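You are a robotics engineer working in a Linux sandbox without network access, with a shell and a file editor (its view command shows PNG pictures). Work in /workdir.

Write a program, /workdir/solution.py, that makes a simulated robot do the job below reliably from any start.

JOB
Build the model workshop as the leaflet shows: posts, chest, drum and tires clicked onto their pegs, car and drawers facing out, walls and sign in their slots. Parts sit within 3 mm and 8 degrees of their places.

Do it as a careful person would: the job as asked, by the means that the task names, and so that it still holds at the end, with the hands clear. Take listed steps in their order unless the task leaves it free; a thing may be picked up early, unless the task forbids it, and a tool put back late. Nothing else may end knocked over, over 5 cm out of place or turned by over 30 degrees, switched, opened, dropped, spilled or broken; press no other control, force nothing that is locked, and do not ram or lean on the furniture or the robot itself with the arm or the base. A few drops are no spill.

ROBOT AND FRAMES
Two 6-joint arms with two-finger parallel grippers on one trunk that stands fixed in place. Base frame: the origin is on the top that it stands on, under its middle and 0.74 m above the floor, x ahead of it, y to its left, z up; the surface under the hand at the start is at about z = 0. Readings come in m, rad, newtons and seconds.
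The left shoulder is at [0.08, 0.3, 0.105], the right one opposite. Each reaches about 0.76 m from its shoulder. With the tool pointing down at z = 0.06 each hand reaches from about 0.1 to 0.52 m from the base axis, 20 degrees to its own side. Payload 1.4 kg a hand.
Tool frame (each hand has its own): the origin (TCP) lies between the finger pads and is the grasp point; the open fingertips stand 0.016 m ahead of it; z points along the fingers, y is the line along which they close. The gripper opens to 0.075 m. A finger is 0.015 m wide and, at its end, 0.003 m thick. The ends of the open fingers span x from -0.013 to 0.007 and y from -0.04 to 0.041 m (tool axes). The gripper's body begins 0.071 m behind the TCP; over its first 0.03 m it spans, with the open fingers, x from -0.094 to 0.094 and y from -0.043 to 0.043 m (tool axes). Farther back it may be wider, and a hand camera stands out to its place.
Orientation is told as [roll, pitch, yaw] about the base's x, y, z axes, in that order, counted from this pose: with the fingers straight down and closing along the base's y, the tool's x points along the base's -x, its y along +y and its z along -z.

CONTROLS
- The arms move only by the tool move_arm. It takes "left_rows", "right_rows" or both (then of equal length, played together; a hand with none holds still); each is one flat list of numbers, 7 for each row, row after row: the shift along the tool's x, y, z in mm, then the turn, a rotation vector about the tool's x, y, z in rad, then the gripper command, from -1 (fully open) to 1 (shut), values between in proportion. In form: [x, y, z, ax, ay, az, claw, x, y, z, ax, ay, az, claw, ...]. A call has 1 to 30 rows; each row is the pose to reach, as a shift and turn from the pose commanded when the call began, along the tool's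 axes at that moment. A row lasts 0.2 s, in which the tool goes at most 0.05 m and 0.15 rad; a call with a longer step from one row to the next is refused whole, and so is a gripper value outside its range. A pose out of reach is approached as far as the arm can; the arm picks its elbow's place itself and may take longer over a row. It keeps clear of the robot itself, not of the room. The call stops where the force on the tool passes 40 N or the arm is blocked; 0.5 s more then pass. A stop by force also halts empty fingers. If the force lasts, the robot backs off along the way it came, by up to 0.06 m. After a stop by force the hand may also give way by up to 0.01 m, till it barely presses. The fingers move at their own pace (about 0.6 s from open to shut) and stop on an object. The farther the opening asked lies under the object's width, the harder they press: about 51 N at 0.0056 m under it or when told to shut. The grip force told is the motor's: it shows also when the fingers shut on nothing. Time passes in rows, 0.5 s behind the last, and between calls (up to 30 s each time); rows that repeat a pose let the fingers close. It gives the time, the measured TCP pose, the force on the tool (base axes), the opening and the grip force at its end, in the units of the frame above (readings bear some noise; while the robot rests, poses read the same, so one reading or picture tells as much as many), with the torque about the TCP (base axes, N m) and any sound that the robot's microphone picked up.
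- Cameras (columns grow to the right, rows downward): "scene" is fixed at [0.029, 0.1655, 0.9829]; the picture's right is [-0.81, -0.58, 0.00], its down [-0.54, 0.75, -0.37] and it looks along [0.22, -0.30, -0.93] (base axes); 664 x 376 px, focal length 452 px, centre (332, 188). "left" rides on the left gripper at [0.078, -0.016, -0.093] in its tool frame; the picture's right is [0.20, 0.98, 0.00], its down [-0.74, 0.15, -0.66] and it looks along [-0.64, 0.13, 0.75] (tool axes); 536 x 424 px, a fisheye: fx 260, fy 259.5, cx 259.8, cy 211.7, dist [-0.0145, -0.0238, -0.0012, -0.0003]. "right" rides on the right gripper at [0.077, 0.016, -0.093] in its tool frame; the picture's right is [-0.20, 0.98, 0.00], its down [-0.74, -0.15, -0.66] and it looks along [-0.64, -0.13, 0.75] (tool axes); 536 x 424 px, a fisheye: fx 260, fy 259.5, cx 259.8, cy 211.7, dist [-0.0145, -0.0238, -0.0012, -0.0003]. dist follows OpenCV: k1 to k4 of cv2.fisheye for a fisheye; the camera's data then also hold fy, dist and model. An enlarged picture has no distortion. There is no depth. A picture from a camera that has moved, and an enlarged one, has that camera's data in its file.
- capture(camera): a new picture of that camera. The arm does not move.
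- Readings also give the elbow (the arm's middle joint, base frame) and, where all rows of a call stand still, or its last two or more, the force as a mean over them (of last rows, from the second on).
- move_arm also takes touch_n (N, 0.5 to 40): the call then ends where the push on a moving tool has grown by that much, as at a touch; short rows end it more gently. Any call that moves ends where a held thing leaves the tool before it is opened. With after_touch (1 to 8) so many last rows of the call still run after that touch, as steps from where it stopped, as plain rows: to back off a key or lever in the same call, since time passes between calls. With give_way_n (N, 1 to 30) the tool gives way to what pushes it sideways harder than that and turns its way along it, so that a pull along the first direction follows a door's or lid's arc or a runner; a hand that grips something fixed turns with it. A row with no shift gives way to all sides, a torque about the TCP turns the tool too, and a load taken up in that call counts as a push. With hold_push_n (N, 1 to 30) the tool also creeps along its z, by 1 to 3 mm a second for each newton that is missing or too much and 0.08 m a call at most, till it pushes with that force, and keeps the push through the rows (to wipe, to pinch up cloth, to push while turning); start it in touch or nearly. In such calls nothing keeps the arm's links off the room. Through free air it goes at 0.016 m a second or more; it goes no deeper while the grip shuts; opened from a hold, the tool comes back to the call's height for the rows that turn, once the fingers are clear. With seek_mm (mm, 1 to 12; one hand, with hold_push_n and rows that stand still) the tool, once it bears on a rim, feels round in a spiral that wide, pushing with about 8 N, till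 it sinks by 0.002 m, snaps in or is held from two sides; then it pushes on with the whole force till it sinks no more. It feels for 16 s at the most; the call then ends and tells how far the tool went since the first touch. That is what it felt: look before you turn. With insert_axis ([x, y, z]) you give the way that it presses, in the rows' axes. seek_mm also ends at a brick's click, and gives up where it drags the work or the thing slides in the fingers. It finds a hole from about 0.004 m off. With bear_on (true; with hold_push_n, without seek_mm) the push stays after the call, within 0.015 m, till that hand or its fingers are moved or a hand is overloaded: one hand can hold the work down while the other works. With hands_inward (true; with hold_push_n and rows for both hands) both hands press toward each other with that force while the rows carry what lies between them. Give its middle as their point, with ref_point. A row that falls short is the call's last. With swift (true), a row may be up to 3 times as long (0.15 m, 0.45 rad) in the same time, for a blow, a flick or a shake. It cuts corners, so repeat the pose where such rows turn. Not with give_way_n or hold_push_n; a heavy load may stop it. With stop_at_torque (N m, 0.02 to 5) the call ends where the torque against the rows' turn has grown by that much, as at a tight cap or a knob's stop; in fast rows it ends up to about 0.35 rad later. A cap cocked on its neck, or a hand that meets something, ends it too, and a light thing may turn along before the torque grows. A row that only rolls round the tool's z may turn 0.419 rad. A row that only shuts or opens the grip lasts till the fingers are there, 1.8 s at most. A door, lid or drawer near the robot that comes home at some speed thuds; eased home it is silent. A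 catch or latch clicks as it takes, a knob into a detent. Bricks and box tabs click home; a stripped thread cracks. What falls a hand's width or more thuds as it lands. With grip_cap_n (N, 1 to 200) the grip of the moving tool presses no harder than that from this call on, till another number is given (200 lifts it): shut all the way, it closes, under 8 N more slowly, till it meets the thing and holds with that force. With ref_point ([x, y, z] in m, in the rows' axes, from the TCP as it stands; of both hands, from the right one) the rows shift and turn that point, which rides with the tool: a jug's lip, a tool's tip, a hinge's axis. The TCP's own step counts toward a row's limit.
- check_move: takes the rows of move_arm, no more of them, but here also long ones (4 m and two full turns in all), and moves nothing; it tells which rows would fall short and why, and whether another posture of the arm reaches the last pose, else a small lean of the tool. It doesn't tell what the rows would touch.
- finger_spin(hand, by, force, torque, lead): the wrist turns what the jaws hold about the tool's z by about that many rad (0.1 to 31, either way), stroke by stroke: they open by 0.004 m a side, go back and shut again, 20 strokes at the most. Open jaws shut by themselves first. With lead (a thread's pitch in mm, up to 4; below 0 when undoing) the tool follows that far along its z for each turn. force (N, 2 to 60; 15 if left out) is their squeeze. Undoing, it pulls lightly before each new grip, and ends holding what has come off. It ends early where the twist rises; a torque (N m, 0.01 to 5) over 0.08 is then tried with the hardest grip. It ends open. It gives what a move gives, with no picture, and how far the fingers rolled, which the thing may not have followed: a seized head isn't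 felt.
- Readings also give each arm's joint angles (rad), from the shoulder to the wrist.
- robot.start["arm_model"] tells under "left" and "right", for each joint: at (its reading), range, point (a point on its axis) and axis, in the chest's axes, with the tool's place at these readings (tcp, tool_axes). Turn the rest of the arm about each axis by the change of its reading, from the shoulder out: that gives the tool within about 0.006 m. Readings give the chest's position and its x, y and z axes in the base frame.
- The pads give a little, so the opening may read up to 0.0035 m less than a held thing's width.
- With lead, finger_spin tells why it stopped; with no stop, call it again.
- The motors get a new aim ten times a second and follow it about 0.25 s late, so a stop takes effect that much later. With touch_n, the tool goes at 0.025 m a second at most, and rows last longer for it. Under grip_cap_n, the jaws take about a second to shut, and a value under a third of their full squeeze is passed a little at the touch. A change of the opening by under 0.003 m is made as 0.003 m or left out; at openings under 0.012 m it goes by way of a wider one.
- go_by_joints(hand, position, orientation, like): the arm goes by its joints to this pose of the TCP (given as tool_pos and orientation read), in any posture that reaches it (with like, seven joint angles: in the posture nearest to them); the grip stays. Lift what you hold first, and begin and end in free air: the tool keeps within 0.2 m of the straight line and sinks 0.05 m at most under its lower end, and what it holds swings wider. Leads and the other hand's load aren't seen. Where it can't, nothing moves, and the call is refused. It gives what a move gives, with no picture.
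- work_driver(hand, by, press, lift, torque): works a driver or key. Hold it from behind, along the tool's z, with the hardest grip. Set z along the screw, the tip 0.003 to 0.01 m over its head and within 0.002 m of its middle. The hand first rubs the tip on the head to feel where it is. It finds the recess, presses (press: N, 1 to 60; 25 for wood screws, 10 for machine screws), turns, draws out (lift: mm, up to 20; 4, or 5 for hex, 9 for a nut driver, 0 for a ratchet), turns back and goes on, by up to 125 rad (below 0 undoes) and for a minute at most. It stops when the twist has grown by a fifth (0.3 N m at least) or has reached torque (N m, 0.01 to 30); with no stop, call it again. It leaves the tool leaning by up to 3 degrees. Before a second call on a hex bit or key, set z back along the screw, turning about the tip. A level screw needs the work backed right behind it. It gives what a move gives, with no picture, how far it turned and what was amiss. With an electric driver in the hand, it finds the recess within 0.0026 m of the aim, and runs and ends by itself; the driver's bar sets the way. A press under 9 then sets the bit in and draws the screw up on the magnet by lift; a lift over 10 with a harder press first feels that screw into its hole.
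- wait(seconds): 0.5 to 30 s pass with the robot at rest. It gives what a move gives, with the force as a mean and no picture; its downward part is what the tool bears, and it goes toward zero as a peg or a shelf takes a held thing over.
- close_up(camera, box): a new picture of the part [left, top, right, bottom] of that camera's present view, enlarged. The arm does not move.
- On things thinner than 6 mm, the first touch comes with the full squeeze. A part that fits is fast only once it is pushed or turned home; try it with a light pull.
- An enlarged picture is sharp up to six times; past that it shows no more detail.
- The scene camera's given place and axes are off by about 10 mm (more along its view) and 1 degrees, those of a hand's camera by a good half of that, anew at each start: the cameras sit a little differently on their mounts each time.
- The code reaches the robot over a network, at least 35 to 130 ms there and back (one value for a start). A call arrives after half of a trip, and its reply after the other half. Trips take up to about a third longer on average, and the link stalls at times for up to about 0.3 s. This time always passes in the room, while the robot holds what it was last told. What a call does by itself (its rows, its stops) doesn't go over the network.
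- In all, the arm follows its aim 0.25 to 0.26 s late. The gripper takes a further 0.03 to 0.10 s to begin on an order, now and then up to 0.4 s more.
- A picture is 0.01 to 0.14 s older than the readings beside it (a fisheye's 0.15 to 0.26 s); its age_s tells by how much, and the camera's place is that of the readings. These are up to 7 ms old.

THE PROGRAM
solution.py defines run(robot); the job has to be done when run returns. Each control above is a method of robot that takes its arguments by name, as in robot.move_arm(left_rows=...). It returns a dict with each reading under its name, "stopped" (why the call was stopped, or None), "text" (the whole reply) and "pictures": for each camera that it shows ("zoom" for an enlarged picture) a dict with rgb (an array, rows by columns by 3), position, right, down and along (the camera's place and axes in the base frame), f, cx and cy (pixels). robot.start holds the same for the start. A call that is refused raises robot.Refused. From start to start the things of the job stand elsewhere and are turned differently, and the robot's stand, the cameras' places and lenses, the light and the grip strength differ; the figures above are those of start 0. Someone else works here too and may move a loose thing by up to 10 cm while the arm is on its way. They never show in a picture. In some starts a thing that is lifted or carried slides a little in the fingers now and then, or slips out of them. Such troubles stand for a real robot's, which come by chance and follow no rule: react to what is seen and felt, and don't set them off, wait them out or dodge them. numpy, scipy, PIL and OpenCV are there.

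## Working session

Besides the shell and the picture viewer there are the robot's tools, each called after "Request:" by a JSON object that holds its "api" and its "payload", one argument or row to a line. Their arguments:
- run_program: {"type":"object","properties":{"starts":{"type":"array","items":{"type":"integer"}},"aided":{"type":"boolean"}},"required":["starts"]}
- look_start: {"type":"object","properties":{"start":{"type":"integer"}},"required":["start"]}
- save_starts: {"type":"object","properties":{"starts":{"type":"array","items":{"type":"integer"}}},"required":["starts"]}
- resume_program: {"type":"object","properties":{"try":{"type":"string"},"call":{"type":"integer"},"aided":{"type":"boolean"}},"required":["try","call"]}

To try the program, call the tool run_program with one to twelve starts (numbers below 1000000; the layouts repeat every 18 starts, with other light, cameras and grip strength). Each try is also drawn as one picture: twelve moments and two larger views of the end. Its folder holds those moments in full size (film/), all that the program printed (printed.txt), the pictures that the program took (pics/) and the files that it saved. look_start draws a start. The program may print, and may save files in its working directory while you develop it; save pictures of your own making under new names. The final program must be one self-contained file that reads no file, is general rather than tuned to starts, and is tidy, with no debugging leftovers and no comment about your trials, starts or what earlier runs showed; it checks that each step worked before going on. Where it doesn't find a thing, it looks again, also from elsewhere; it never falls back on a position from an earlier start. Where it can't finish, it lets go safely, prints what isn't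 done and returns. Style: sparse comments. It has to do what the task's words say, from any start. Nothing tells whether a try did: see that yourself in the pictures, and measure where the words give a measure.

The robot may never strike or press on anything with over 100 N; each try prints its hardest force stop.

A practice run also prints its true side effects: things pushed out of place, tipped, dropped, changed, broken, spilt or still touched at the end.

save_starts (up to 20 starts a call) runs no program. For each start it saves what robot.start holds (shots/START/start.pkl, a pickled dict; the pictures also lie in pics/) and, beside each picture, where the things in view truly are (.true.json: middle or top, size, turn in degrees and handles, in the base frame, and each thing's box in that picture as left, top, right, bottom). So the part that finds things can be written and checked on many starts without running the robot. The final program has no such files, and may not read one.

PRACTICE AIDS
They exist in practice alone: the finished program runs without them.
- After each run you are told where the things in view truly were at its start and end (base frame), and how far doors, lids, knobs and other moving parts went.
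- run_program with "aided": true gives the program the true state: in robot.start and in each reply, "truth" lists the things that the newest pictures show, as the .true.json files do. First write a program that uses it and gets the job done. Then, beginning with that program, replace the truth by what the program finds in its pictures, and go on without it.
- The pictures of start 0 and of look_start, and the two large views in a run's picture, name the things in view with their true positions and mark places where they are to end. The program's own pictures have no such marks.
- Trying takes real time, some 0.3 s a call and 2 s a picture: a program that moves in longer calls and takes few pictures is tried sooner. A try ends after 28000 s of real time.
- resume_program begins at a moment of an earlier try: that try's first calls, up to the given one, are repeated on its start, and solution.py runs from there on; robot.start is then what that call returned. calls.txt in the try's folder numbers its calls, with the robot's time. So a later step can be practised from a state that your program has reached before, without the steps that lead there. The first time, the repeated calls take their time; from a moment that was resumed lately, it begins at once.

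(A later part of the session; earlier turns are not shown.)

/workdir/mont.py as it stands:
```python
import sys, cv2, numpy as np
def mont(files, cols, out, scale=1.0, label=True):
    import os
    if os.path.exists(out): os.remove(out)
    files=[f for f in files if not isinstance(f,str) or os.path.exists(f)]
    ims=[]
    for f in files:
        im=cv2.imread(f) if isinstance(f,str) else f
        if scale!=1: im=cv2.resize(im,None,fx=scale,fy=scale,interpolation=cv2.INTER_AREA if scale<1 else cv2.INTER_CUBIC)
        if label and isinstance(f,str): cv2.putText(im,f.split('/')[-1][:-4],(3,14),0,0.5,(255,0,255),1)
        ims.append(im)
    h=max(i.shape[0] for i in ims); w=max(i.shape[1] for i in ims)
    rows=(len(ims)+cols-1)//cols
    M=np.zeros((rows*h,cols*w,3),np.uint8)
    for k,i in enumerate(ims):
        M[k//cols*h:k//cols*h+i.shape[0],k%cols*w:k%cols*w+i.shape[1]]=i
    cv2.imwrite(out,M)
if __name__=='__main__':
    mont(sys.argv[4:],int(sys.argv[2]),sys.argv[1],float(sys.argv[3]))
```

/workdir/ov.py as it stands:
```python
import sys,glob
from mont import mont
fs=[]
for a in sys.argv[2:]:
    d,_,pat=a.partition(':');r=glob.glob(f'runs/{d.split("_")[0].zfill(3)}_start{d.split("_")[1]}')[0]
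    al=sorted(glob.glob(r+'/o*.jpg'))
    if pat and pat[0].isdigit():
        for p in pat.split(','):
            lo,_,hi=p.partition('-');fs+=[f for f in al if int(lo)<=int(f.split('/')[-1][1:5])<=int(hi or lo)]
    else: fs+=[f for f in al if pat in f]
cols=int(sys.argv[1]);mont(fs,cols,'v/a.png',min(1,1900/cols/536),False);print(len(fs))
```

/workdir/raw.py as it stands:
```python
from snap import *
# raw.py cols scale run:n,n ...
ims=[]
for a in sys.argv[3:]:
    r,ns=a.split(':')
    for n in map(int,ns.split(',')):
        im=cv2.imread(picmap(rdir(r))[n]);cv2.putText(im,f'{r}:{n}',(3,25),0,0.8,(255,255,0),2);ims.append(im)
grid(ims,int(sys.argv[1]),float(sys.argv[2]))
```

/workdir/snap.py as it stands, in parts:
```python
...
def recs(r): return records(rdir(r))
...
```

```bash
cd /workdir && cat src/j_hands.py
```

```text
# ---------------------------------------------------------------- handling the parts

def flush(local):
    """A plate's pose in the tool's frame, laid flat between the pads."""
    local = pose(swing(local[:3, 1], EY * local[1, 1])) @ local
    return shift(0, -local[1, 3], 0) @ local


class Worker(Finder):
    def look_at(self, arm, thing):
        """Fits a part that stands free, from where the arm is."""
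        view = self.zoom(arm, thing.middle, thing.kind.shape.radius + 6 * MM)
        if thing.kind in WALLS:
            cov = about_point(spread((2.5, 1.5, 2), (3, 1.5, 1)), thing.T, thing.T[:3, 3], thing.T[:3, :3])
            starts = [thing.T @ turn(EX * lean * DEG) for lean in (0, -5, 5)]
            found = likeliest([self.refit(thing.kind, T, cov, view, thing, 2, thing.T) for T in starts], thing.T, cov)
        elif thing.kind is SIGN or thing.parent is self.slab:
            found = self.refit(thing.kind, thing.T, spread((3, 3, 2), 1.5 if thing.kind is SIGN else 3), view, thing)
        else:
            found = self.fit_resting(thing.kind, thing.T, view, thing)
            if thing.kind is CHEST and drawers(view, found.T, self.screens(view, thing)) < -70:
                found.T = found.T @ turn(EZ * np.pi)
        SHOW(view, found, "look " + thing.kind.name, dd(delta(thing.T, found.T)))
        return found

    def above(self, T, opening, level):
        """The tool's pose, raised till the fingertips clear the level."""
        low = apply(T, hand_balls("right", opening)[:2 * len(FINGER), :3])[:, 2].min()
        return lifted(T, max(level + 2 * MM - low, 0))

    def roomy(self, arm, T, thing, snug):
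        """The widest opening for which there is room at this pose."""
        q, blocks = arm.inverse(T)[None], self.scenery(thing)
        wide = [w for w in np.minimum([snug + 0.02, snug + 0.008], OPEN) if arm.gaps(q, w, blocks=blocks)[0] > 5 * MM]
        return max(wide, default=snug)

    def shut(self, arm, thing, index):
        kind, grasp = thing.kind, thing.kind.grasps[index]
        off = inv(arm.T) @ thing.T @ grasp
        arm.grip(0, 5, grip_cap_n=25 if kind is TIRES else 200)
        LOG("shut", round(arm.width / MM, 1), dd(delta(np.eye(4), off)))
        if not (-9.5 if kind is TIRES else -3) * MM < arm.width - kind.widths[index[0]] < 3 * MM:
            thing.shun(index, 1)
            arm.grip(min(max(arm.width, kind.widths[index[0]]) + 2 * CLEAR, OPEN))
            thing.astray = thing.parent not in self.arms
            raise Trouble(f"the grip on the {kind.name} is amiss")
        arm.held, arm.index, thing.parent, thing.share = thing, index, arm, 1
        thing.local = pose(about(1, rotvec(off)[1]), off[:3, 3] * [1, 0, 1]) @ inv(grasp)

    def take(self, thing, move):
        arm, kind = move.arm, thing.kind
        grasp, snug = kind.grasps[move.index], kind.widths[move.index[0]] + 2 * CLEAR
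        thing.put(move.start, thing.parent)
        rise = rise_of(kind, thing.T)
        hover = lifted(thing.T @ grasp, rise)
        self.park(self.other(arm))
        arm.opening = self.roomy(arm, hover, thing, snug)
        arm.travel(arm.inverse(hover))
        found = self.look_at(arm, thing)
        if found.share < 0.4:
            thing.shun(move.index, 0.5)
            self.lose(thing)
        thing.put(found.T, thing.parent)
        if np.greater(apart(kind, move.start, found.T), (7 * MM, 0.5)).any():
            raise Trouble(f"the {kind.name} has shifted")
        T = self.above(thing.T @ grasp, snug, self.level(thing.middle))
        arm.opening = snug
        arm.slide(lifted(T, 0.8 * rise), rest=2)
        arm.slide(lifted(T, 2 * MM), 0.008)
        arm.settle(T)
        self.shut(arm, thing, move.index)
        arm.slide(lifted(arm.T, rise), 0.008)

    def fit_held(self, arm, drops, turns, mm, deg):
        """Fits the held part, supposing that it has slid down or turned in the fingers by these amounts."""
        thing, kind = arm.held, arm.held.kind
        play, points = 0.3 if kind in PLATES else 1, kind.shape.points
        points = apply(thing.T, points + unit(points - kind.shape.centre) * 4 * mm * MM)
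        view, fits = arm.view(np.vstack([points, points - 0.7 * max(drops) * MM * EZ])), []
        for drop, angle in itertools.product(drops, turns):
            T = lifted(arm.T @ turn(EY * angle * DEG) @ thing.local, -drop * MM)
            T = shift(*(arm.T[:3, 1] * arm.T[2, 1] * drop * MM)) @ T
            cov = about_point(spread((mm, 0.5 * play, mm), (play, deg, play)), T, arm.T[:3, 3], arm.T[:3, :3])
            found = self.refit(kind, T, cov, view, thing, 1.5 + mm)
            off = delta(thing.T, found.T)
            fits.append((found.evidence - 5 * np.log1p(off @ inv(cov) @ off / 5), found))
        found = max(fits, key=lambda f: f[0])[1]
        SHOW(view, found, "gauge " + kind.name, dd(delta(np.eye(4), inv(arm.T) @ found.T @ inv(thing.local))), len(fits))
        return found

    def gauge(self, arm):
        """Measures how the part sits in the fingers; the search widens if it fits worse than before."""
        thing, kind, found = arm.held, arm.held.kind, Fit(None)
        drops = (0, 7, 14, 21, 28) if kind in WALLS else (0, 7)
        if kind in PLATES:
            thing.local = flush(thing.local)
        if thing.share < 1:
            found = self.fit_held(arm, [0], [0], 1.5, 4)
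        if found.share < max(thing.share - 0.08, 0.5):
            found = self.fit_held(arm, drops, [0], 2, 4)
        if found.share < 0.5:
            found = self.fit_held(arm, drops[::2], (0, -12, 12, -24, 24), 4, 12)
        if found.share < 0.4:
            return
        thing.put(found.T, arm)
        thing.share = found.share
        if kind in PLATES:
            # Its face is seen edge-on, so its lean is known better from the pads.
            top = shift(0, 0, kind.shape.hi[2])
            thing.local = thing.local @ top @ turn(EX * thing.local[1, 2] / thing.local[1, 1]) @ inv(top)
        i = arm.index[0]
        likeness = (kind.grasps[i, :, :3, :3] * thing.local[:3, :3].T).sum((1, 2))
        arm.index = i, (likeness - kind.costs[i]).argmax()

    def witness(self, arm, target):
        """Measures the held part against the slab with the other hand's camera."""
        thing, other = arm.held, self.other(arm)
        view = other.view(np.vstack([apply(thing.T, thing.kind.shape.points), target + ring(0.07, 0)]))
        slab = self.fit_slab(view)
        if slab.share < 0.6 or slab.count < 90:
            return False
        view.T = self.slab.T @ inv(slab.T) @ view.T
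        mm, deg = ((2.5, 0.6, 2.5), (0.7, 2, 0.7)) if thing.kind in PLATES else ((0.8, 0.4, 0.8), 1.5)
        cov = about_point(spread(mm, deg), thing.T, arm.T[:3, 3], arm.T[:3, :3])
        found = self.refit(thing.kind, thing.T, cov, view, thing, 3)
        SHOW(view, found, "witness " + thing.kind.name, dd(delta(np.eye(4), inv(thing.T) @ found.T)))
        if found.share > 0.45:
            off = delta(np.eye(4), inv(thing.T) @ found.T) * ([1, 0, 1, 0, 1, 0] if thing.kind in PLATES else 1)
            thing.local = thing.local @ nudge(np.eye(4), off)
        return found.share > 0.45

    def post_witness(self, arm, target):
        """Brings the other camera to where it sees the held part from the side."""
        thing, other = arm.held, self.other(arm)
        own = unit((arm.T @ arm.mount)[:3, 3] - target)
        telling = thing.T[:3, 1] if thing.kind in PLATES else unit(np.cross(own, EZ))

        def cost(E, Q):
            d = unit(E[:, :3, 3] - target)
            fresh = 3 * (other.effort(Q) < 0.25) + 0.05 * other.effort(Q)
            return 3 * np.abs(d[:, 2] - 0.68) - 1.5 * np.abs(d @ telling) + 4 * norm(E[:, :3, 3] - target) + fresh
        other.opening = OPEN
        for q in other.vantages(target, (0.15, 0.32), cost, 3, 0.028, thing):
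            path = other.way(q)
            if path:
                other.follow(path)
                return True
        return False

    def let_go(self, arm, rise, parent=None):
        thing, T = arm.held, arm.T
        thing.put(thing.T, parent)
        arm.held = None
        arm.grip(self.roomy(arm, T, thing, thing.kind.widths[arm.index[0]] + 2 * CLEAR))
        LOG("opened", dd(delta(T, arm.T)), arm.force)
        arm.slide(lifted(T, rise), 0.008)

    def set_down(self, thing, move):
        arm, kind = move.arm, thing.kind
        slant = inv(kind.grasps[move.index]) @ kind.grasps[move.release]
        rise = rise_of(kind, move.goal)
        self.park(self.other(arm))
        arm.travel(arm.inverse(lifted(move.goal @ inv(thing.local) @ slant, rise)))
        self.gauge(arm)
        T, level = move.goal @ inv(thing.local) @ slant, self.level(move.goal[:3, 3], kind)
        T = lifted(T, level - apply(T @ thing.local, kind.shape.points)[:, 2].min())
        T = self.above(T, arm.width + 2 * CLEAR, level)
        self.approach(arm, lifted(T, 3 * MM))
        arm.settle(T)
        self.let_go(arm, rise)
        thing.put(move.goal)
        found = self.look_at(arm, thing)
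        if found.share < 0.5:
            self.lose(thing, "did not stay as it was put")
        thing.put(found.T)

    def approach(self, arm, T):
        """Takes the held part straight to the pose, unless it has slid so far that the hand no longer fits there."""
        q = arm.inverse(T)
        if arm.room(q) < 0 or arm.gaps(q[None], arm.width)[0] < -MM:
            raise Trouble(f"the {arm.held.kind.name} sits badly in the fingers")
        arm.slide(T, 0.006)

    def hand_over(self, thing, move):
        giver, taker, kind = move.arm, self.other(move.arm), thing.kind
        grasp = kind.grasps[move.release]
        self.park(taker)
        giver.travel(giver.inverse(move.goal @ inv(thing.local)))
        self.gauge(giver)
        taker.opening = 0.03
        taker.travel(taker.inverse(thing.T @ grasp @ BACK_OFF))
        for back, mm in ((0.025, 5), (0.005, 2)):
            view = taker.view(apply(thing.T, kind.shape.points))
            cov = about_point(spread(mm, mm / 4), thing.T, (thing.T @ grasp)[:3, 3])
            found = self.refit(kind, thing.T, cov, view, thing, mm)
            SHOW(view, found, "meet", dd(delta(thing.T @ grasp, found.T @ grasp)))
            if found.share > 0.45:
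                thing.put(found.T, giver)
            taker.slide(thing.T @ grasp @ shift(0, 0, -back), 0.008)
        taker.settle(thing.T @ grasp)
        self.shut(taker, thing, move.release)
        LOG("both", giver.force, taker.force)
        giver.held = None
        giver.grip(0.025)
        giver.slide(giver.T @ BACK_OFF)

    def aim(self, thing, seat, height, aside=0.0):
        return self.slab.T @ shift(0, -aside, height) @ seat @ inv(thing.local)

    def miss(self, thing, seat):
        """How far the part's feet are beside the seat and above it, and how much it is askew."""
        off = inv(self.slab.T @ seat) @ thing.T
        feet = apply(off, thing.kind.feet) - thing.kind.feet
        LOG("   miss", (feet / MM).round(2).ravel(), (rotvec(off) / DEG).round(2), getattr(thing.parent, "force", ""))
        return norm(feet[:, :2]).max(), feet[:, 2].max(), norm(rotvec(off)[:3 if thing.kind.order else 2])

    def measure(self, arm, seat, witnessed):
        target = apply(self.slab.T, seat[:3, 3])
        self.gauge(arm)
        if not self.check_slab(arm, None if arm.held.kind in PLATES else target):
            self.lose(self.slab)
        return witnessed and self.witness(arm, target)

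    def line_up(self, arm, seat, wary):
        """Brings the held part just over its seat; if wary, the other camera watches too."""
        thing, kind, witnessed = arm.held, arm.held.kind, False
        for k in range(6):
            if wary and not witnessed and k in (1, 2):
                witnessed = self.watching or self.post_witness(arm, apply(self.slab.T, seat[:3, 3]) + 0.02 * EZ)
            witnessed = self.measure(arm, seat, witnessed)
            self.watching = witnessed if k else self.watching
            if self.miss(thing, seat)[0] < (0.4 + 0.1 * k) * MM * (2 if kind in (CAR, SIGN) else 1) and k > 1:
                break
            T = self.aim(thing, seat, kind.sink + (1.5 if k else 4) * MM, 4 * MM * (kind is SIDE_WALL and not k))
            self.approach(arm, T)
            arm.settle(T, apply(thing.local, kind.feet), (0.45 if k else 1.2) * MM, 8)

    def lower(self, arm, seat, feel):
        """Bears down lightly, feeling for the opening if need be, and tells whether the part has entered it."""
        thing, kind = arm.held, arm.held.kind

        def entered(depth):
            return self.clicked or self.miss(thing, seat)[1] < kind.sink - depth * MM
        arm.press(3 if kind is CAR else 5, 12)
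        LOG("light")
        for way in (4.5 * EY, 6 * EX) if kind in WALLS else ():
            if not entered(6):
                arm.press(3, 29, thing.T[:3, :3] @ way * MM)
                LOG("rubbed")
        if feel and kind not in (CAR, SIGN) and not entered(5):
            arm.press(8, seek_mm=6)
            LOG("sought")
        return entered(4)

    def ease(self, arm, seat):
        """Takes the strain out of a part that has entered its seat, and tells whether it is all the way down."""
        thing, kind = arm.held, arm.held.kind
        for k in range(3):
            if k or kind is not CAR:
                T = self.aim(thing, seat, (1.5 if kind is CAR else 0.3) * MM)
                arm.slide(T, 0.003)
                arm.settle(T, tries=2)
            self.measure(arm, seat, self.watching)
            LOG("eased")
            beside, height, askew = self.miss(thing, seat)
            if self.clicked or (np.array([beside, height, askew]) < kind.slack).all():
                return True
            if height > kind.sink - 3 * MM or beside > 4 * MM:
                break
        return False

    def sink(self, arm, seat, feel):
        """Lowers the part into its seat and tells whether it went home."""
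        self.clicked = False
        if not (self.lower(arm, seat, feel) and (self.clicked or self.ease(arm, seat))):
            return False
        if arm.held.kind not in PEGGED:
            return True
        for force in (14, 22, 30, 30):
            arm.press(force)
            LOG("pushed", force, self.clicked, arm.force)
            if self.clicked:
                break
        arm.press(2)
        return self.clicked

    def insert(self, thing, move):
        arm, kind = move.arm, thing.kind
        seat, self.watching = inv(self.slab.T) @ move.goal, False
        self.park(self.other(arm))
        arm.travel(arm.inverse(self.aim(thing, seat, rise_of(kind, move.goal), 8 * MM * (kind is SIDE_WALL))))
        for attempt in range(6):
            self.line_up(arm, seat, attempt in (2, 3, 4))
            if self.sink(arm, seat, attempt % 2 and (attempt > 1 or kind not in WALLS)):
                LOG("HOME", kind.name, attempt)
                self.park(self.other(arm))
                return self.let_go(arm, kind.rise + 5 * MM, self.slab)
            LOG("MISSED", kind.name, attempt)
            arm.slide(lifted(arm.T, kind.sink + 5 * MM - self.miss(thing, seat)[1]), 0.006)
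        raise Trouble(f"the {kind.name} does not go into its place")

    def inspect(self, thing, seat, arm):
        """Tells whether a part that was let go sits in its seat; in doubt, it is looked at from other sides."""
        kind, seen, best = thing.kind, [], Fit(None)

        def cost(d):
            return 4 * np.abs(d[:, 2] - 0.85) + 0.5 * d @ self.slab.T[:3, 1] - (cdist(d, seen).min(1) if seen else 0)
        for k in range(4):
            if k or arm is None:
                arm = self.visit(thing.middle, (0.18, 0.28), cost, arm, thing)
            if arm is None:
                break
            seen.append(unit((arm.T @ arm.mount)[:3, 3] - thing.middle))
            if not self.check_slab(arm):
                continue
            found = self.look_at(arm, thing)
            distance, angle = apart(kind, found.T, self.slab.T @ seat)
            LOG("inspected", kind.name, round(distance / MM, 1), round(angle / DEG, 1))
            if found.share > 0.45 - 0.05 * k and distance < (2.1 + 0.2 * k) * MM and angle < (2.5 if kind in WALLS else 4) * DEG:
                return True
            if found.evidence > best.evidence:
                best, local = found, inv(self.slab.T) @ found.T
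        if best.share < 0.45:
            self.lose(self.slab if best.T is None else thing)
        thing.local = local
        return False

    def straighten(self, thing, seat):
        """Sets a wall that leans in its slot upright, with a light pinch; returns the arm that did it."""
        kind, blocks = thing.kind, self.scenery(thing)
        costs = np.array([grasp_costs(arm, kind, (self.slab.T @ seat)[None], blocks)[0] for arm in self.arms])
        a, i, j = np.unravel_index(costs.argmin(), costs.shape)
        if costs[a, i, j] == np.inf:
            raise Trouble(f"the {kind.name} leans and is out of reach")
        arm, pinch = self.arms[a], seat @ kind.grasps[i, j]
        self.park(self.other(arm))
        arm.opening = 0.028
        arm.travel(arm.inverse(lifted(self.slab.T @ pinch, kind.rise)))
        self.check_slab(arm)
        arm.slide(self.slab.T @ pinch, 0.008)
        arm.settle(self.slab.T @ pinch)
        arm.grip(0, 7, grip_cap_n=10)
        LOG("straightened", kind.name, arm.width, arm.force)
        arm.grip(0.02)
        arm.slide(lifted(arm.T, kind.rise), 0.008)
        thing.put(self.slab.T @ seat, self.slab)
        return arm

    def confirm(self, thing, seat, arm=None):
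        """Counts a part as built in if it clicked or is seen in its seat."""
        for _ in range(3):
            if thing.kind in PEGGED or self.inspect(thing, seat, arm):
                thing.put(self.slab.T @ seat, self.slab)
                thing.seat = seat
                return True
            if thing.kind not in WALLS or norm(thing.local[:3, 3] - seat[:3, 3]) > 3.5 * MM:
                break
            arm = self.straighten(thing, seat)
        thing.seat = None
        return False
```

```bash
cd /workdir && cat src/c_vision.py src/z_debug.py; cat snap.py sm.sh lg.sh ed.py; ls; ls tries 2>/dev/null | tail -5
```

```text
# ---------------------------------------------------------------- pictures

# Middle hue and half width (degrees), the saturations between which the colour sets in, and their slope away from wood.
HUES = {"yellow": (47, 13, 0.47, 0.62, 0.017), "orange": (21, 10, 0.45, 0.65, -0.02), "red": (357, 14, 0.15, 0.5, 0),
        "blue": (220, 22, 0.15, 0.45, 0), "green": (128, 35, 0.15, 0.45, 0)}


def disc(size):
    return cv2.getStructuringElement(cv2.MORPH_ELLIPSE, (size, size))


class View:
    """A picture with its lens and the pose of its camera."""

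    def __init__(self, picture, T):
        self.rgb = picture["rgb"].astype(np.float32) / 255
        self.f = np.array([picture["f"], picture.get("fy", picture["f"])])
        self.c = np.array([picture["cx"], picture["cy"]])
        self.dist = picture["dist"] if picture.get("model") == "fisheye" else None
        self.size = np.array(self.rgb.shape[1::-1])
        self.T = T
        self.cues = {}

    @property
    def eye(self):
        return self.T[:3, 3]

    def shrunk(self, by):
        small = copy.copy(self)
        small.size = np.int32(self.size / by)
        small.rgb, small.cues = cv2.resize(self.rgb, small.size, interpolation=cv2.INTER_AREA), {}
        small.f, small.c = np.array([self.f, self.c]) * small.size / self.size
        return small

    def bend(self, a):
        k, b = self.dist, a * a
        return a * (1 + b * (k[0] + b * (k[1] + b * (k[2] + b * k[3]))))

    def project(self, P):
        d = (np.asarray(P) - self.eye) @ self.T[:3, :3]
        if self.dist is None:
            return self.c + self.f * d[..., :2] / np.maximum(d[..., 2:], 1e-4)
        r = np.maximum(norm(d[..., :2]), 1e-9)
        a = np.minimum(np.arctan2(r, d[..., 2]), 1.5)
        return self.c + self.f * d[..., :2] * (self.bend(a) / r)[..., None]

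    def rays(self, uv):
        m = (np.asarray(uv, float) - self.c) / self.f
        if self.dist is not None:
            r, grid = np.maximum(norm(m), 1e-9), np.linspace(0, 1.5, 400)
            m = m * (np.tan(np.interp(r, self.bend(grid), grid)) / r)[..., None]
        return unit(np.concatenate([m, np.ones_like(m[..., :1])], -1)) @ self.T[:3, :3].T

    def scale(self, shape, T):
        """Pixels to the metre at the near side of a shape."""
        eye = apply(inv(T), self.eye)
        return self.f[0] / max(norm(eye - np.clip(eye, shape.lo, shape.hi)), 0.08)

    def on_level(self, uv, z):
        D = self.rays(uv)
        return self.eye + D * ((z - self.eye[2]) / np.minimum(D[..., 2], -1e-3))[..., None]

    def shows(self, uv, margin=3):
        ok = ((uv > margin) & (uv < self.size - margin)).all(-1)
        return ok if self.dist is None else ok & (norm(uv - self.c) < 0.97 * self.f[0] - margin)

    def cue(self, name):
        if name not in self.cues:
            self.cues[name] = self.make_cue(name)
        return self.cues[name]

    def make_cue(self, name):
        if name == "smooth":
            return cv2.GaussianBlur(self.rgb, (0, 0), 0.7)
        if name == "hsv":
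            return cv2.cvtColor(self.cue("smooth"), cv2.COLOR_RGB2HSV)
        if name == "any":
            return np.sqrt(self.cue("smooth") + 0.02)
        r, g, b = cv2.split(self.cue("smooth"))
        if name in ("light", "dark"):
            light = np.sqrt((r + g + b) / 3 + 0.02)
            return 2 * light if name == "light" else -2 * light
        if name == "sooty":
            return cv2.morphologyEx(self.cue("dark"), cv2.MORPH_CLOSE, disc(int(self.f[0] / 200) * 2 + 3))
        if name == "paint":
            return 2 * (np.minimum(r, g) - b) / (np.maximum(r, g) + 0.1)
        hue, sat, val = cv2.split(self.cue("hsv"))
        if name == "rubber":
            small = cv2.resize(val, np.int32(self.size * 180 / self.f), interpolation=cv2.INTER_AREA)
            core = cv2.morphologyEx(cv2.medianBlur(small, 3), cv2.MORPH_OPEN, disc(7))
            around = cv2.morphologyEx(core, cv2.MORPH_CLOSE, disc(25))
            core = cv2.morphologyEx(core, cv2.MORPH_CLOSE, disc(7))
            return cv2.resize(np.float32(ramp(core / (around + 0.01), 0.93, 0.7)), self.size)
        middle, half, lo, hi, slope = HUES[name]
        off = wrap(hue - middle, 360)
        return np.float32(ramp(np.abs(off), half + 5, half - 2) * ramp(sat + slope * off, lo, hi) * ramp(val, 0.06, 0.14))

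    def read(self, name, uv):
        uv = np.asarray(uv, np.float32) - 0.5
        if uv.ndim == 2:
            return self.read(name, uv[:, None] + 0.5)[:, 0]
        return cv2.remap(self.cue(name), uv, None, cv2.INTER_LINEAR, borderMode=cv2.BORDER_REPLICATE)


class Shape:
    """Convex pieces and flat marks."""

    def __init__(self, solids, marks=(), creases=0.3):
        self.solids, self.marks, self.creases = list(solids), list(marks), creases
        self.points = np.vstack([s.points for s in self.solids])
        self.lo, self.hi = self.points.min(0), self.points.max(0)
        self.centre = (self.lo + self.hi) / 2
        self.radius = norm(self.points - self.centre).max()

    def entry(self, T, eye, D, grow=0.0, colour=None):
        eye, D = apply(inv(T), eye), D @ T[:3, :3]
        t = np.full(len(D), np.inf)
        for s in self.solids:
            if colour is None or s.colour == colour:
                to = s.centre - eye
                near = np.flatnonzero(norm(np.cross(D, to)) < (s.radius + 2 * abs(grow)) * norm(D))
                if len(near):
                    t[near] = np.minimum(t[near], s.entry(eye, D[near], grow))
        return t

    def edges(self, eye):
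        """The edges that face the eye, as ends, outward ways, cues, weights and whether they are rims."""
        A, B, O, cue, weight, rim = [], [], [], [], [], []
        for s in self.solids:
            if s.colour is None:
                continue
            front = (s.n @ eye + s.d > 0)[s.sides]
            outline = front[:, 0] != front[:, 1]
            keep = outline | (front[:, 0] & s.sharp & (self.creases > 0))
            A += list(s.ends[keep, 0])
            B += list(s.ends[keep, 1])
            O += list(s.n[s.sides[keep]].sum(1))
            cue += [s.colour if o else "any" for o in outline[keep]]
            weight += [1.0 if o else self.creases for o in outline[keep]]
            rim += list(outline[keep])
        for a, b, away, facing, name, w in self.marks:
            if facing @ unit(eye - a) > 0.08:
                for store, value in zip((A, B, O, cue, weight, rim), (a, b, away, name, w, False)):
                    store.append(value)
        return [np.array(v) for v in (A, B, O, cue, weight, rim)]


class Contour:
    """Points on the visible edges of a shape in one view."""

    def __init__(self, shape, T, view, blockers=(), spacing=5.0):
        self.view, self.uv = view, ()
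        A, B, O, cue, weight, rim = shape.edges(apply(inv(T), view.eye))
        if not len(A):
            return
        length = norm(B - A)
        ends = np.cumsum(length)
        step = max(0.5 * spacing / view.scale(shape, T), ends[-1] / 6000)
        at = np.arange(step / 2, ends[-1], step)
        e = np.searchsorted(ends, at)
        P = apply(T, B[e] + (A[e] - B[e]) * ((ends[e] - at) / length[e])[:, None])
        uv = view.project(P)
        along = view.project(P + unit(B - A)[e] @ T[:3, :3].T * step) - uv
        shown = view.shows(uv) & ((P - view.eye) @ view.T[:3, 2] > 0.01)
        keep = np.diff(np.cumsum(norm(along) * shown) // spacing, prepend=0) > 0
        keep[keep] = shape.entry(T, view.eye, P[keep] - view.eye, -0.1 * MM) > 0.999
        for other, at_pose, grow in blockers:
            keep[keep] = other.entry(at_pose, view.eye, P[keep] - view.eye, grow) > 1
        P, uv, e, n = P[keep], uv[keep], e[keep], unit(along[keep, ::-1] * [1, -1])
        n *= np.where(((view.project(P + O[e] @ T[:3, :3].T * 1e-4) - uv) * n).sum(1) < 0, -1, 1)[:, None]
        self.cue, self.weight = cue[e].astype("U8"), weight[e]
        beside = view.rays(uv + 2 * n)
        for colour in set(self.cue[rim[e]]):
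            inner = np.flatnonzero(rim[e] & (self.cue == colour))
            inner = inner[np.isfinite(shape.entry(T, view.eye, beside[inner], colour=colour))]
            self.cue[inner] = "any"
            self.weight[inner] *= shape.creases
        keep = self.weight > 0.05
        self.cue, self.weight, self.edge = self.cue[keep], self.weight[keep], e[keep]
        self.local, self.uv, self.n = apply(inv(T), P[keep]), uv[keep], n[keep]

    def contrast(self, shifts, gap=1.0):
        """How edge-like the picture is at each point, for each of its shifts."""
        out, at = np.zeros(shifts.shape[:2], np.float32), self.uv[:, None] + shifts
        n, side = self.n[:, None], self.n[:, None, ::-1] * [1, -1]

        def fall(name, i, by):
            return sum(self.view.read(name, at[i] + k * side[i] - by * n[i])
                       - self.view.read(name, at[i] + k * side[i] + by * n[i]) for k in (-1, 1)) / 2

        for name in set(self.cue):
            i = np.flatnonzero(self.cue == name)
            if name == "any":
                out[i] = 1.2 * norm(fall("any", i, gap))
            elif name in HUES:
                out[i] = 3 * norm(fall("any", i, gap)) * (0.08 + np.clip(1.5 * fall(name, i, gap + 1), 0, 1))
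            else:
                out[i] = np.maximum(fall(name, i, gap), 0)
        return out

    def scan(self, reach):
        self.step = max(0.5, reach / 24)
        self.s = np.arange(-int(reach / self.step) - 1, int(reach / self.step) + 2) * self.step
        self.strength = self.contrast(self.s[:, None] * self.n[:, None], max(1.0, self.step))

    def offsets(self, T):
        return ((self.view.project(apply(T, self.local)) - self.uv) * self.n).sum(1)

    def slopes(self, T):
        P = apply(T, self.local)
        uv = self.view.project(P)
        G = np.stack([((self.view.project(P + 1e-5 * e) - uv) * self.n).sum(1) for e in np.eye(3)], 1) / 1e-5
        return np.c_[G, np.cross(P - T[:3, 3], G)]

    def peaks(self, offsets, width):
        """The edge that each point most likely belongs to, and how sure that is."""
        S = self.strength
        top = (S[:, 1:-1] >= S[:, :-2]) & (S[:, 1:-1] > S[:, 2:])
        merit = top * np.sqrt(S[:, 1:-1]) * np.exp(-0.5 * ((self.s[1:-1] - offsets[:, None]) / width) ** 2)
        i, k = np.arange(len(S)), merit.argmax(1) + 1
        a, b, c = S[i, k - 1], S[i, k], S[i, k + 1]
        fine = np.clip(0.5 * (c - a) / np.maximum(2 * b - a - c, 1e-6), -0.5, 0.5)
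        return self.s[k] + fine * self.step, ramp(b, 0.03, 0.15) * (merit.max(1) > 0)


class Fit:
    """A pose with the share of edges that back it, their number, their lead over the rest, and its covariance."""

    def __init__(self, T, share=0.0, count=0.0, cov=None, contours=()):
        self.T, self.share, self.count, self.cov, self.contours = T, share, count, cov, contours
        self.evidence = count * (1 - 0.4 / share) if share > 0 else -50.0


def spread(mm, deg):
    return np.diag(np.r_[np.broadcast_to(mm, 3) * MM, np.broadcast_to(deg, 3) * DEG] ** 2)


def about_point(cov, T, point, axes=np.eye(3)):
    """The covariance of the pose T, from one that holds for turns about a point, along the given axes."""
    A = np.kron(np.eye(2), axes)
    A[:3, 3:] = np.cross(np.eye(3), T[:3, 3] - point).T @ axes
    return A @ cov @ A.T


def sweep(shape, T, cov, view, blockers, reach, count=3):
    """The shifts of the pose, by up to `reach` pixels, at which its edges meet the picture's best."""
    small = view.shrunk(max(reach / 20, 1))
    contour = Contour(shape, T, small, blockers, max(3.0, small.size[0] / 50))
    if len(contour.uv) < 8:
        return []
    grid = np.stack(np.meshgrid(*[np.linspace(-1, 1, 31)] * 2), -1) * min(reach, 20)
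    S = contour.contrast(np.broadcast_to(grid.reshape(-1, 2), (len(contour.uv), 31 * 31, 2)), 1.5)
    merit = cv2.GaussianBlur((contour.weight @ (S / (S + 0.2))).reshape(31, 31), (0, 0), 0.7)
    tops = merit == cv2.dilate(merit, np.ones((5, 5), np.uint8))
    middle = apply(T, contour.local.mean(0))
    J = (small.project(middle + 1e-5 * np.eye(3)) - small.project(middle)).T / 1e-5
    move = cov[:3, :3] @ J.T @ inv(J @ cov[:3, :3] @ J.T)
    return [shift(*(move @ d)) @ T for d in grid[tops][np.argsort(-merit[tops])[:count]]]


def search(contours, T, mean, cov, count):
    """The best few poses within the scanned reach, by mean shift from many starts."""
    J, S = np.vstack([c.slopes(T) for c in contours]), np.vstack([c.strength for c in contours])
    w, s, step = np.concatenate([c.weight for c in contours]), contours[0].s, contours[0].step
    peaks = (S == cv2.dilate(S, np.ones((1, 3), np.uint8))) * S ** 2 / (S ** 2 + 0.02)
    info, off, rows = inv(cov), delta(mean, T), np.arange(len(J))
    JJ = (J[:, :, None] * J[:, None]).reshape(-1, 36)
    C = inv(info + (w @ JJ).reshape(6, 6) / w.sum() / (0.4 * s[-1]) ** 2)
    D = np.random.default_rng(0).normal(size=(80, 6)) @ np.linalg.cholesky(C).T
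    D[0] = 0
    for width in np.geomspace(s[-1] / 4, max(s[-1] / 14, 1.2), 4):
        K = np.exp(-0.5 * ((s[:, None] - s) / width) ** 2)
        mass = peaks @ K + 1e-9
        goal = (peaks * s) @ K / mass
        for _ in range(4):
            k = np.clip(np.rint((D @ J.T - s[0]) / step).astype(int), 0, len(s) - 1)
            pull = w * ramp(mass[rows, k], 0.02, 0.8)
            H, g = (pull @ JJ).reshape(-1, 6, 6), (pull * goal[rows, k]) @ J
            D = np.linalg.solve(H + 8 * width ** 2 * info, (g - 8 * width ** 2 * info @ off)[..., None])[..., 0]
    merit, kept = pull.sum(1) - ((D + off) @ info * (D + off)).sum(1), []
    for d in D[np.argsort(-merit)]:
        if len(kept) < count and all(norm(J @ (d - other)) > 1.5 * width * len(J) ** 0.5 for other in kept):
            kept.append(d)
    return [nudge(T, d) for d in kept]


def likeliest(fits, mean, cov):
    return max(fits, key=lambda f: f.evidence - delta(mean, f.T) @ inv(cov) @ delta(mean, f.T))


def fit(shape, T, cov, views, blockers=(), reach=(12, 5), mean=None, branches=2):
    """Fits the shape's edges to the views, from T, which is known to within cov."""
    mean, info, r = T if mean is None else mean, inv(cov), reach[0]
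    contours = [Contour(shape, T, v, blockers, 7.0 if r > 6 else 4.0) for v in views]
    contours = [c for c in contours if len(c.uv)]
    if sum(len(c.uv) for c in contours) < 8:
        return Fit(T, cov=cov)
    for c in contours:
        c.scan(r)
    if r > 6:
        return likeliest([fit(shape, start, cov, views, blockers, reach[1:], mean, 1)
                          for start in search(contours, T, mean, cov, branches)], mean, cov)
    for width in (r, r / 2, r / 3, r / 4, 1.0):
        H, g = info.copy(), -info @ delta(mean, T)
        for c in contours:
            now = c.offsets(T)
            goal, sure = c.peaks(now, max(width, 1.5))
            c.miss = goal - now
            c.backed = sure * ramp(np.abs(c.miss), 2.2, 1.2)
            w = 0.5 * c.weight * sure / (1 + (c.miss / max(width, 1.0)) ** 2) ** 2
            J = c.slopes(T)
            H += J.T @ (J * w[:, None])
            g += J.T @ (w * c.miss)
        T = nudge(T, np.linalg.solve(H, g))
    if len(reach) > 1:
        return fit(shape, T, cov, views, blockers, reach[1:], mean)
    count = sum(c.weight @ c.backed for c in contours)
    return Fit(T, count / sum(c.weight.sum() for c in contours), count, inv(H), contours)


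# ---- debugging layer (development only)
import pickle as _pk, time as _tm, traceback as _tb
np.set_printoptions(precision=3, suppress=True, linewidth=200, legacy='1.25')
def dd(d): return np.r_[d[:3]*1000,d[3:]/DEG].round(2)
def _strip(r):
    r=dict(r);r['pictures']={k:{a:b for a,b in p.items() if a!='rgb'} for k,p in (r.get('pictures') or {}).items()};return r
class Rec:
    def __init__(s,robot):
        s._r=robot;s.start=robot.start;s.Refused=robot.Refused;s.n=0;s.clock=0;s.truth=robot.start.get('truth')
        s._f=not isinstance(robot.__class__.__dict__.get('replay'),int);s._all=[];s._lines=[];s._put('start',{},robot.start)
    def _put(s,name,k,r):
        s._all.append((name,k,_strip(r)))
        if len(s._all)%300==0: s.save()
    def save(s):
        if s._f:
            with open('rec.pkl','wb') as f: _pk.dump(s._all,f)
            with open('log.txt','w') as f: f.write('\n'.join(s._lines)+'\n')
    def __getattr__(s,name):
        def f(**k):
            r=getattr(s._r,name)(**k);s.n+=1;s.clock=r.get('clock',s.clock);s._put(name,k,r);s.last=r
            if r.get('truth'): s.truth=r['truth']
            if r.get('stopped'): LOG('STOP',r['stopped'][:90])
            if r.get('heard'): LOG('SOUND',r['heard'])
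            return r
        return f
REC=[None]
def LOG(*a):
    r=REC[0];t=' '.join([f'[{r.n} {r.clock:.0f}s]']+[str(x) for x in a]);r._lines.append(t)
    if not r._f: print(t)
def overlay(v,f=(),txt=None,sc=1):
    im=(np.clip(v.rgb,0,1)[:,:,::-1]*255).astype(np.uint8).copy()
    if sc!=1: im=cv2.resize(im,None,fx=sc,fy=sc,interpolation=cv2.INTER_CUBIC)
    for ff in (f if isinstance(f,(list,tuple)) else [f]):
      for c in ff.contours:
        if c.view is v and hasattr(c,'backed'):
            for u,b in zip(v.project(apply(ff.T,c.local)),c.backed):
                cv2.circle(im,(int(u[0]*sc),int(u[1]*sc)),1,(0,255,0) if b>0.5 else (255,0,255),-1)
    if txt: cv2.putText(im,txt,(3,40),0,0.6,(255,255,0),2)
    return im
def SHOW(v,f,name,*a):
    r=REC[0];LOG(name,f'share {f.share:.2f} n {f.count:.0f}',*a)
    if r._f: cv2.imwrite(f'o{r.n:04d}_{name}.jpg',overlay(v,f,f'{r.n} {name} {f.share:.2f}'),[1,85])
CASES=[]
_refit=Finder.refit
def _spy(s,kind,T,cov,view,thing=None,mm=4,mean=None):
    f=_refit(s,kind,T,cov,view,thing,mm,mean)
    CASES.append(dict(n=REC[0].n,kind=kind.name,T=T,cov=cov,mm=mm,mean=mean,found=f.T,share=f.share,cam=view.T,mount=view.arm.mount,width=view.width,
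        others=[(t.kind.name,t.T) for t in s.things if t is not thing and t is not s.slab and not t.astray]))
    return f
Finder.refit=_spy
_save=Rec.save
def _save2(s):
    _save(s)
    if s._f: _pk.dump(CASES,open('cases.pkl','wb'))
Rec.save=_save2
_run=run
def run(robot):
    REC[0]=robot=Rec(robot);t0=_tm.time()
    try: _run(robot)
    except Exception: LOG(_tb.format_exc());print(_tb.format_exc()[-600:])
    finally:
        LOG('real',round(_tm.time()-t0));robot.capture(camera='scene');robot.save()
SNAPS={}
_view=Arm.view
def _spyview(s,*a,**k):
    v=_view(s,*a,**k);c=s.cell
    SNAPS[REC[0].n]=dict(T=v.T,q=v.q,hand=s.hand,rack=c.rack,arms=[dict(offsets=a.offsets,drift=a.drift,mount=a.mount,reading=a.reading,width=a.width,opening=a.opening,index=a.index) for a in c.arms],
        things=[(t.kind.name,t.local,None if t.parent is None else 'slab' if t.parent is c.slab else t.parent.hand,t.astray,t.seat) for t in c.things],slab=c.slab and c.slab.T)
    return v
Arm.view=_spyview
_save3=Rec.save
def _save4(s):
    _save3(s)
    if s._f: _pk.dump(SNAPS,open('snaps.pkl','wb'))
Rec.save=_save4
from rep import *
import dev
dev.LOG=dev.SHOW=lambda *a:None
KINDS={k.name:k for k in (SLAB,POST,DRUM,TIRES,CHEST,DECK,CAR,LONG_WALL,SIDE_WALL,SIGN)}
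def rdir(r): return f'/workdir/runs/{int(r.split("_")[0]):03d}_start{r.split("_")[1]}'
@functools.cache
def snaps(r): return pickle.load(open(rdir(r)+'/snaps.pkl','rb'))
@functools.cache
def recs(r): return records(rdir(r))
def at(r,n):
    "job and view at picture n"
    d=rdir(r);s=snaps(r)[n]
    job=Job(type('R',(),dict(start=withpics(d,0,recs(r)[0][2]),Refused=ZeroDivisionError)))
    for a,x in zip(job.arms,s['arms']): a.__dict__.update(x)
    job.rack=s['rack']
    if job.rack is not None: job.fixed=furniture(job.rack)
    if s['slab'] is not None: job.slab=Thing(SLAB,s['slab'],False)
    for name,local,parent,astray,seat in s['things']:
        t=job.slab if name=='slab' else Thing(KINDS[name],local,astray);t.seat=None if seat is None else next(x for k,x in STEPS if np.allclose(x,seat,atol=2e-3))
        if parent: t.parent=job.slab if parent=='slab' else job.arms[HANDS.index(parent)]
        if parent in HANDS: t.parent.held=t
        job.things.append(t)
    p=list(withpics(d,n,recs(r)[n][2])['pictures'].values())[0];v=View(p,s['T']);v.arm=job.arms[HANDS.index(s['hand'])];v.q=s['q'];v.width=v.arm.width
    return job,v
def truth(r,n,name): return [t for t in recs(r)[n][2].get('truth',[]) if name in t['name']]
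def grid(ims,cols,sc=1,out='v/a.png'):
    ims=[cv2.resize(i,None,fx=sc,fy=sc,interpolation=cv2.INTER_AREA) for i in ims];h=max(i.shape[0] for i in ims);w=max(i.shape[1] for i in ims)
    G=np.zeros((h*-(-len(ims)//cols),w*cols,3),np.uint8)
    for k,i in enumerate(ims): G[k//cols*h:k//cols*h+i.shape[0],k%cols*w:k%cols*w+i.shape[1]]=i if i.ndim==3 else i[...,None]
    cv2.imwrite(out,G)
#!/bin/bash
# short story of runs
for d in runs/$1*; do echo "## $d $(grep -h ' real ' $d/log.txt | tail -1) $(grep -h misfit $d/log.txt|cut -d']' -f2-)"; grep -h "HOME\|TROUBLE\|FATAL\|stuck\|no plan\|STOP\|thud\|Error" $d/log.txt | grep -v "sank and bears" | sed -E 's/^\[([0-9]+) [0-9]+s\] HOME (.*) ([0-9])$/\2:\3/; s/^\[([0-9]+) [0-9]+s\] /\n  @\1 /; s/stopped in row [0-9]+ //' | cut -c1-90 | tr '\n' ' ' | sed 's/   */ | /g'; echo; done
#!/bin/bash
# lg.sh 16_6 lo hi [pattern]
d=$(ls -d runs/$(printf %03d ${1%_*})_start${1#*_}); awk -v a=$2 -v b=$3 '{n=substr($1,2)+0} n>=a&&n<=b' $d/log.txt | grep -E "${4:-.}" | sed -E 's/^\[([0-9]+) [0-9]+s\]/\1/; s/  +/ /g; s/\[ /[/g; s/share //' | cut -c1-170
def sub(f,a,b,n=1):
    f=f if '/' in f else [x for x in __import__('glob').glob('/workdir/src/'+f+'_*.py')][0]
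    s=open(f).read();assert s.count(a)>=1,(f,a);open(f,'w').write(s.replace(a,b) if n==0 else s.replace(a,b,n))
__pycache__
ba.py
bak
bench.py
build.sh
cal1.pkl
cal2.pkl
cal3.pkl
cal4.pkl
cal5.pkl
chestfront.pkl
dev.py
e1.py
e2.py
e3.py
e4.py
e5.py
e6.py
ed.py
exp
fake.py
ins.py
lg.sh
lib0.py
meas.py
mksnap.py
mont.py
ov.py
pics
py
raw.py
rc.py
refine.py
rep.py
replay.py
runs
shots
signface.pkl
sm.sh
snap.py
solution.py
src
start0
t1.py
t10.py
t11.py
t12.py
t13.py
t14.py
t15.py
t16.py
t17.py
t18.py
t19.py
t2.py
t20.py
t21.py
t22.py
t23.py
t24.py
t25.py
t26.py
t27.py
t28.py
t29.py
t3.py
t30.py
t31.py
t32.py
t33.py
t34.py
t35.py
t36.py
t37.py
t38.py
t39.py
t4.py
t40.py
t41.py
t42.py
t43.py
t44.py
t45.py
t46.py
t47.py
t48.py
t49.py
t5.py
t50.py
t51.py
t52.py
t53.py
t54.py
t55.py
t56.py
t57.py
t58.py
t59.py
t6.py
t60.py
t61.py
t62.py
t63.py
t64.py
t65.py
t66.py
t7.py
t8.py
t9.py
tr.py
tt.py
v
views.pkl
w1.py
w2.py
w3.py
```

```bash
cd /workdir && ./lg.sh 19_25 70 125 "chest" | head -20; echo; ./lg.sh 19_29 0 5000 "TROUBLE|HOME|stuck|no plan" | head -50; echo; ./lg.sh 19_28 0 5000 "drum|TROUBLE|stuck|no plan" | head -40
```

```text
74 spots chest [[0.219, -0.112, 0.014], [0.464, -0.01, 0.014]]
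76 none chest 0.00 n 0 [0.219 -0.112 0.014]
78 none chest 0.00 n 0 [0.464 -0.01 0.014]
94 spots chest [[0.222, -0.113, 0.014]]
96 none chest 0.00 n 0 [0.222 -0.113 0.014]
113 spots chest [[0.222, -0.113, 0.014], [0.467, -0.032, 0.014]]
115 none chest 0.00 n 0 [0.467 -0.032 0.014]

166 TROUBLE the slab is not where it was
194 HOME post 0
205 TROUBLE the post slipped out of the hand
289 ==== stuck post
346 HOME chest 0
378 HOME tires 0
431 HOME drum 0
482 HOME long wall 0
514 HOME side wall 0
548 TROUBLE the slab is not where it was
560 TROUBLE the slab is not where it was
571 TROUBLE the slab is not where it was
582 TROUBLE the slab is not where it was
593 TROUBLE the slab is not where it was
600 TROUBLE the right hand fell short
614 TROUBLE the slab is not where it was
627 TROUBLE the slab is not where it was
679 TROUBLE the slab is not where it was
693 TROUBLE the slab is not where it was
705 TROUBLE the slab is not where it was
764 HOME side wall 0
903 TROUBLE the sign sits badly in the fingers
1007 HOME sign 2

78 spots drum [[0.492, 0.042, 0.014]]
80 first drum 0.68 n 153 [38, 40, 43, 64]
82 more drum 0.78 n 195 [159, 107, 103, 103]
82 identified drum 159 [0.502 0.048 0.012] [-1. -0.002 -0.012] [0.011 0.005 -1. ]
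161 TROUBLE the left hand ran into something
163 TROUBLE the post is not where it was
487 ==== stuck drum
737 TROUBLE the sign sits badly in the fingers
```

```bash
cd /workdir && ./lg.sh 19_25 60 500 "chest|TROUBLE" | head -40; ./py raw.py 3 0.7 19_25:76,96,115; ./py - <<'E'
from snap import *
for n in (0,76,96):
    print([ (t['name'],np.round(t.get('middle',t.get('top')),3),t.get('turn')) for t in recs('19_25')[n][2].get('truth',[]) if 'chest' in t['name'] or 'slab' in t['name']])
print(recs('19_25')[76][2].get('truth'))
E
```

```text
74 spots chest [[0.219, -0.112, 0.014], [0.464, -0.01, 0.014]]
76 none chest 0.00 n 0 [0.219 -0.112 0.014]
78 none chest 0.00 n 0 [0.464 -0.01 0.014]
94 spots chest [[0.222, -0.113, 0.014]]
96 none chest 0.00 n 0 [0.222 -0.113 0.014]
113 spots chest [[0.222, -0.113, 0.014], [0.467, -0.032, 0.014]]
115 none chest 0.00 n 0 [0.467 -0.032 0.014]
134 spots chest [[0.223, -0.113, 0.014], [0.51, -0.518, 0.014], [0.462, 0.001, 0.014]]
136 none chest 0.00 n 0 [0.51 -0.518 0.014]
138 none chest 0.00 n 0 [0.462 0.001 0.014]
326 TROUBLE the car did not stay as it was put
372 spots chest [[0.223, -0.112, 0.014]]
374 first chest 0.81 n 205 [55, 60, 93, 104]
376 more chest 0.78 n 335 [268, 2]
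376 identified chest 268 [0.219 -0.113 0.01 ] [0.036 0.999 -0.038] [0.912 -0.408 0.036]
376 ==== chest right spot 6.6 (2, 45) (2, 45) tilt 0
378 look chest 0.69 n 331 [0.49 0.98 0.61 0.85 -1.71 -0.28]
386 gauge chest 0.81 n 380 [-0.52 0.02 1.08 0.45 0.62 0.25] 2
391 look chest 0.83 n 411 [-0.34 0.27 1.18 0.45 -1.41 0.53]
391 ==== chest left spot 4.2 (3, 20) (3, 22) tilt 48
395 look chest 0.84 n 337 [1.81 2.49 2.47 -1.8 1.03 -0.21]
403 gauge chest 0.96 n 340 [-1.22 -0.55 3.52 1.66 2.36 1.22] 2
411 look chest 0.94 n 448 [-0.74 2.26 2.44 0.89 0.58 0.05]
411 ==== chest left seat 0.0 (1, 30) (1, 30) tilt 1
413 look chest 0.67 n 285 [4.13 1.79 -4.28 -1.31 -2.12 0.93]
423 gauge chest 0.84 n 240 [3.12 -0.38 -3.23 0.43 2.45 0.7 ] 2
427 gauge chest 0.79 n 243 [0.23 -0.13 0.21 0.13 0.01 -0.08] 1
433 gauge chest 0.75 n 234 [-0.18 0.11 -0.54 0.13 -0.07 0.09] 1
442 gauge chest 0.77 n 238 [-0.24 0.12 0.37 -0.01 0.05 -0.09] 1
446 gauge chest 0.74 n 229 [0.7 -0.26 -0.54 0.18 0.2 -0.07] 1
450 HOME chest 0Traceback (most recent call last):
  File "<stdin>", line 3, in <module>
    return _wrapfunc(a, 'round', decimals=decimals, out=out)
    return _wrapit(obj, method, *args, **kwds)
    result = getattr(arr, method)(*args, **kwds)
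TypeError: unsupported operand type(s) for *: 'NoneType' and 'float'
```

View /workdir/v/a.png

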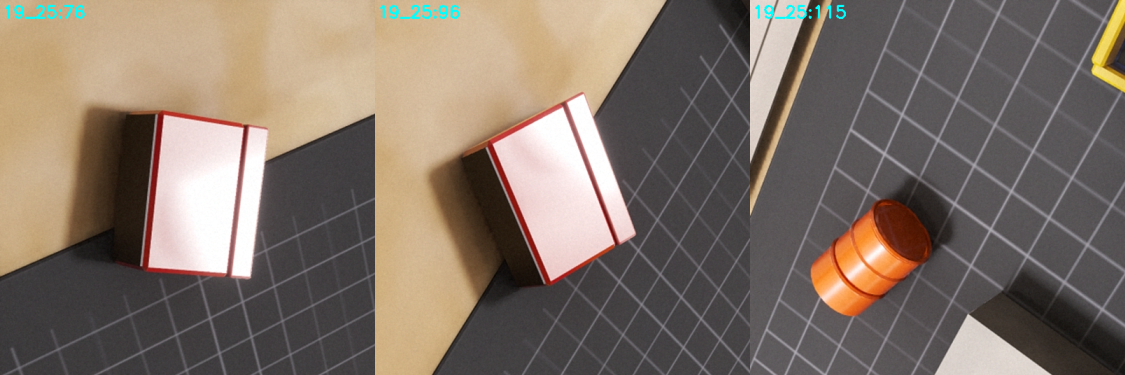

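```bash
cd /workdir && ./lg.sh 19_29 155 175; ./lg.sh 19_29 535 562;  ./py ov.py 3 19_29:545,546,547,548,550,165
```

```text
160 shut 12.5 [-0.11 0.9 -0.42 0.07 -0.09 -0.05]
163 gauge post 0.95 n 184 [-1.57 0.07 1.51 -0.19 1.4 -0.09] 2
164 slab 0.09 n 64 [-0.7 -9.58 -4.01 -0.18 -0.19 -1.79]
165 slab 0.24 n 207 [4.12 -16.7 -6.07 -0.52 -0.17 0.7 ]
166 slab 0.08 n 41 [0.93 -1.31 -0.88 0.01 -0.33 -0.42]
166 TROUBLE the slab is not where it was
168 slab 0.40 n 180 [8.42 -20. 0.4 -0.18 -0.28 0.88]
170 slab 0.35 n 176 [8.52 -18.88 0.54 -0.2 -0.19 0.67]
172 slab 0.15 n 72 [3.25 -9.93 -0.45 0.1 -0.31 0.63]
172 ==== post right seat 0.0 (0, 30) (0, 30) tilt 0
174 gauge post 0.88 n 192 [0.03 0.15 0.33 -0.01 -0.11 -0.01] 1
175 slab 0.98 n 721 [1. -0.24 0.19 -0.75 0. 0.07]
175 miss [-2.25 -2.35 28.33 -2.25 -2.35 28.33] [0.52 1.44 0.2 ] [-0.5 0.9 0.8]
536 shut 4.1 [-0.04 0.3 -0.1 -0.17 -0.25 0.01]
536 both [-0.4 1.6 -2.9] [-0.3 -0.6 0.2]
538 ==== side wall right seat 2.3 (8, 24) (8, 24) tilt 36
541 gauge side wall 0.93 n 84 [-0.39 0.06 1.17 -0.13 1.52 0.01] 5
542 slab 0.67 n 217 [-0.07 0.97 -0.25 0.71 -0.03 0.07]
542 miss [-8.16 0.18 33.78 -8.24 0.4 37.98] [-0.27 -2.18 0.11] [1.9 0.9 0.3]
546 gauge side wall 0.96 n 61 [0.24 0.01 -0.13 -0.18 0.39 0.12] 1
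547 slab 0.50 n 150 [1.24 -0.89 -0.7 0.17 0.13 -0.43]
548 slab 0.47 n 73 [1.14 -0.47 -0.93 0.01 -0.01 -0.34]
548 TROUBLE the slab is not where it was
551 slab 0.85 n 244 [1.26 -0.96 -0.5 -0.22 -0.3 0.22]
551 ==== side wall right seat 2.3 (8, 24) (8, 24) tilt 36
554 gauge side wall 0.94 n 120 [2.43 -0.17 -2.51 -0.15 4.85 0.11] 1
555 slab 0.71 n 198 [-1.21 0.76 0.53 0.4 0.36 -0.25]
555 miss [2.28 1.1 29.95 1.82 1.54 40.01] [0.25 -5.25 0.24] [1.3 -0.7 0.4]
558 gauge side wall 0.94 n 78 [0.03 0.21 0.52 -0.08 0.55 0.28] 1
559 slab 0.62 n 164 [0.1 0.48 -0.07 0.14 -0.1 -0.15]
560 slab 0.48 n 68 [-0.18 1.01 -0.5 -0.11 -0.19 0.01]
560 TROUBLE the slab is not where it was
4
```

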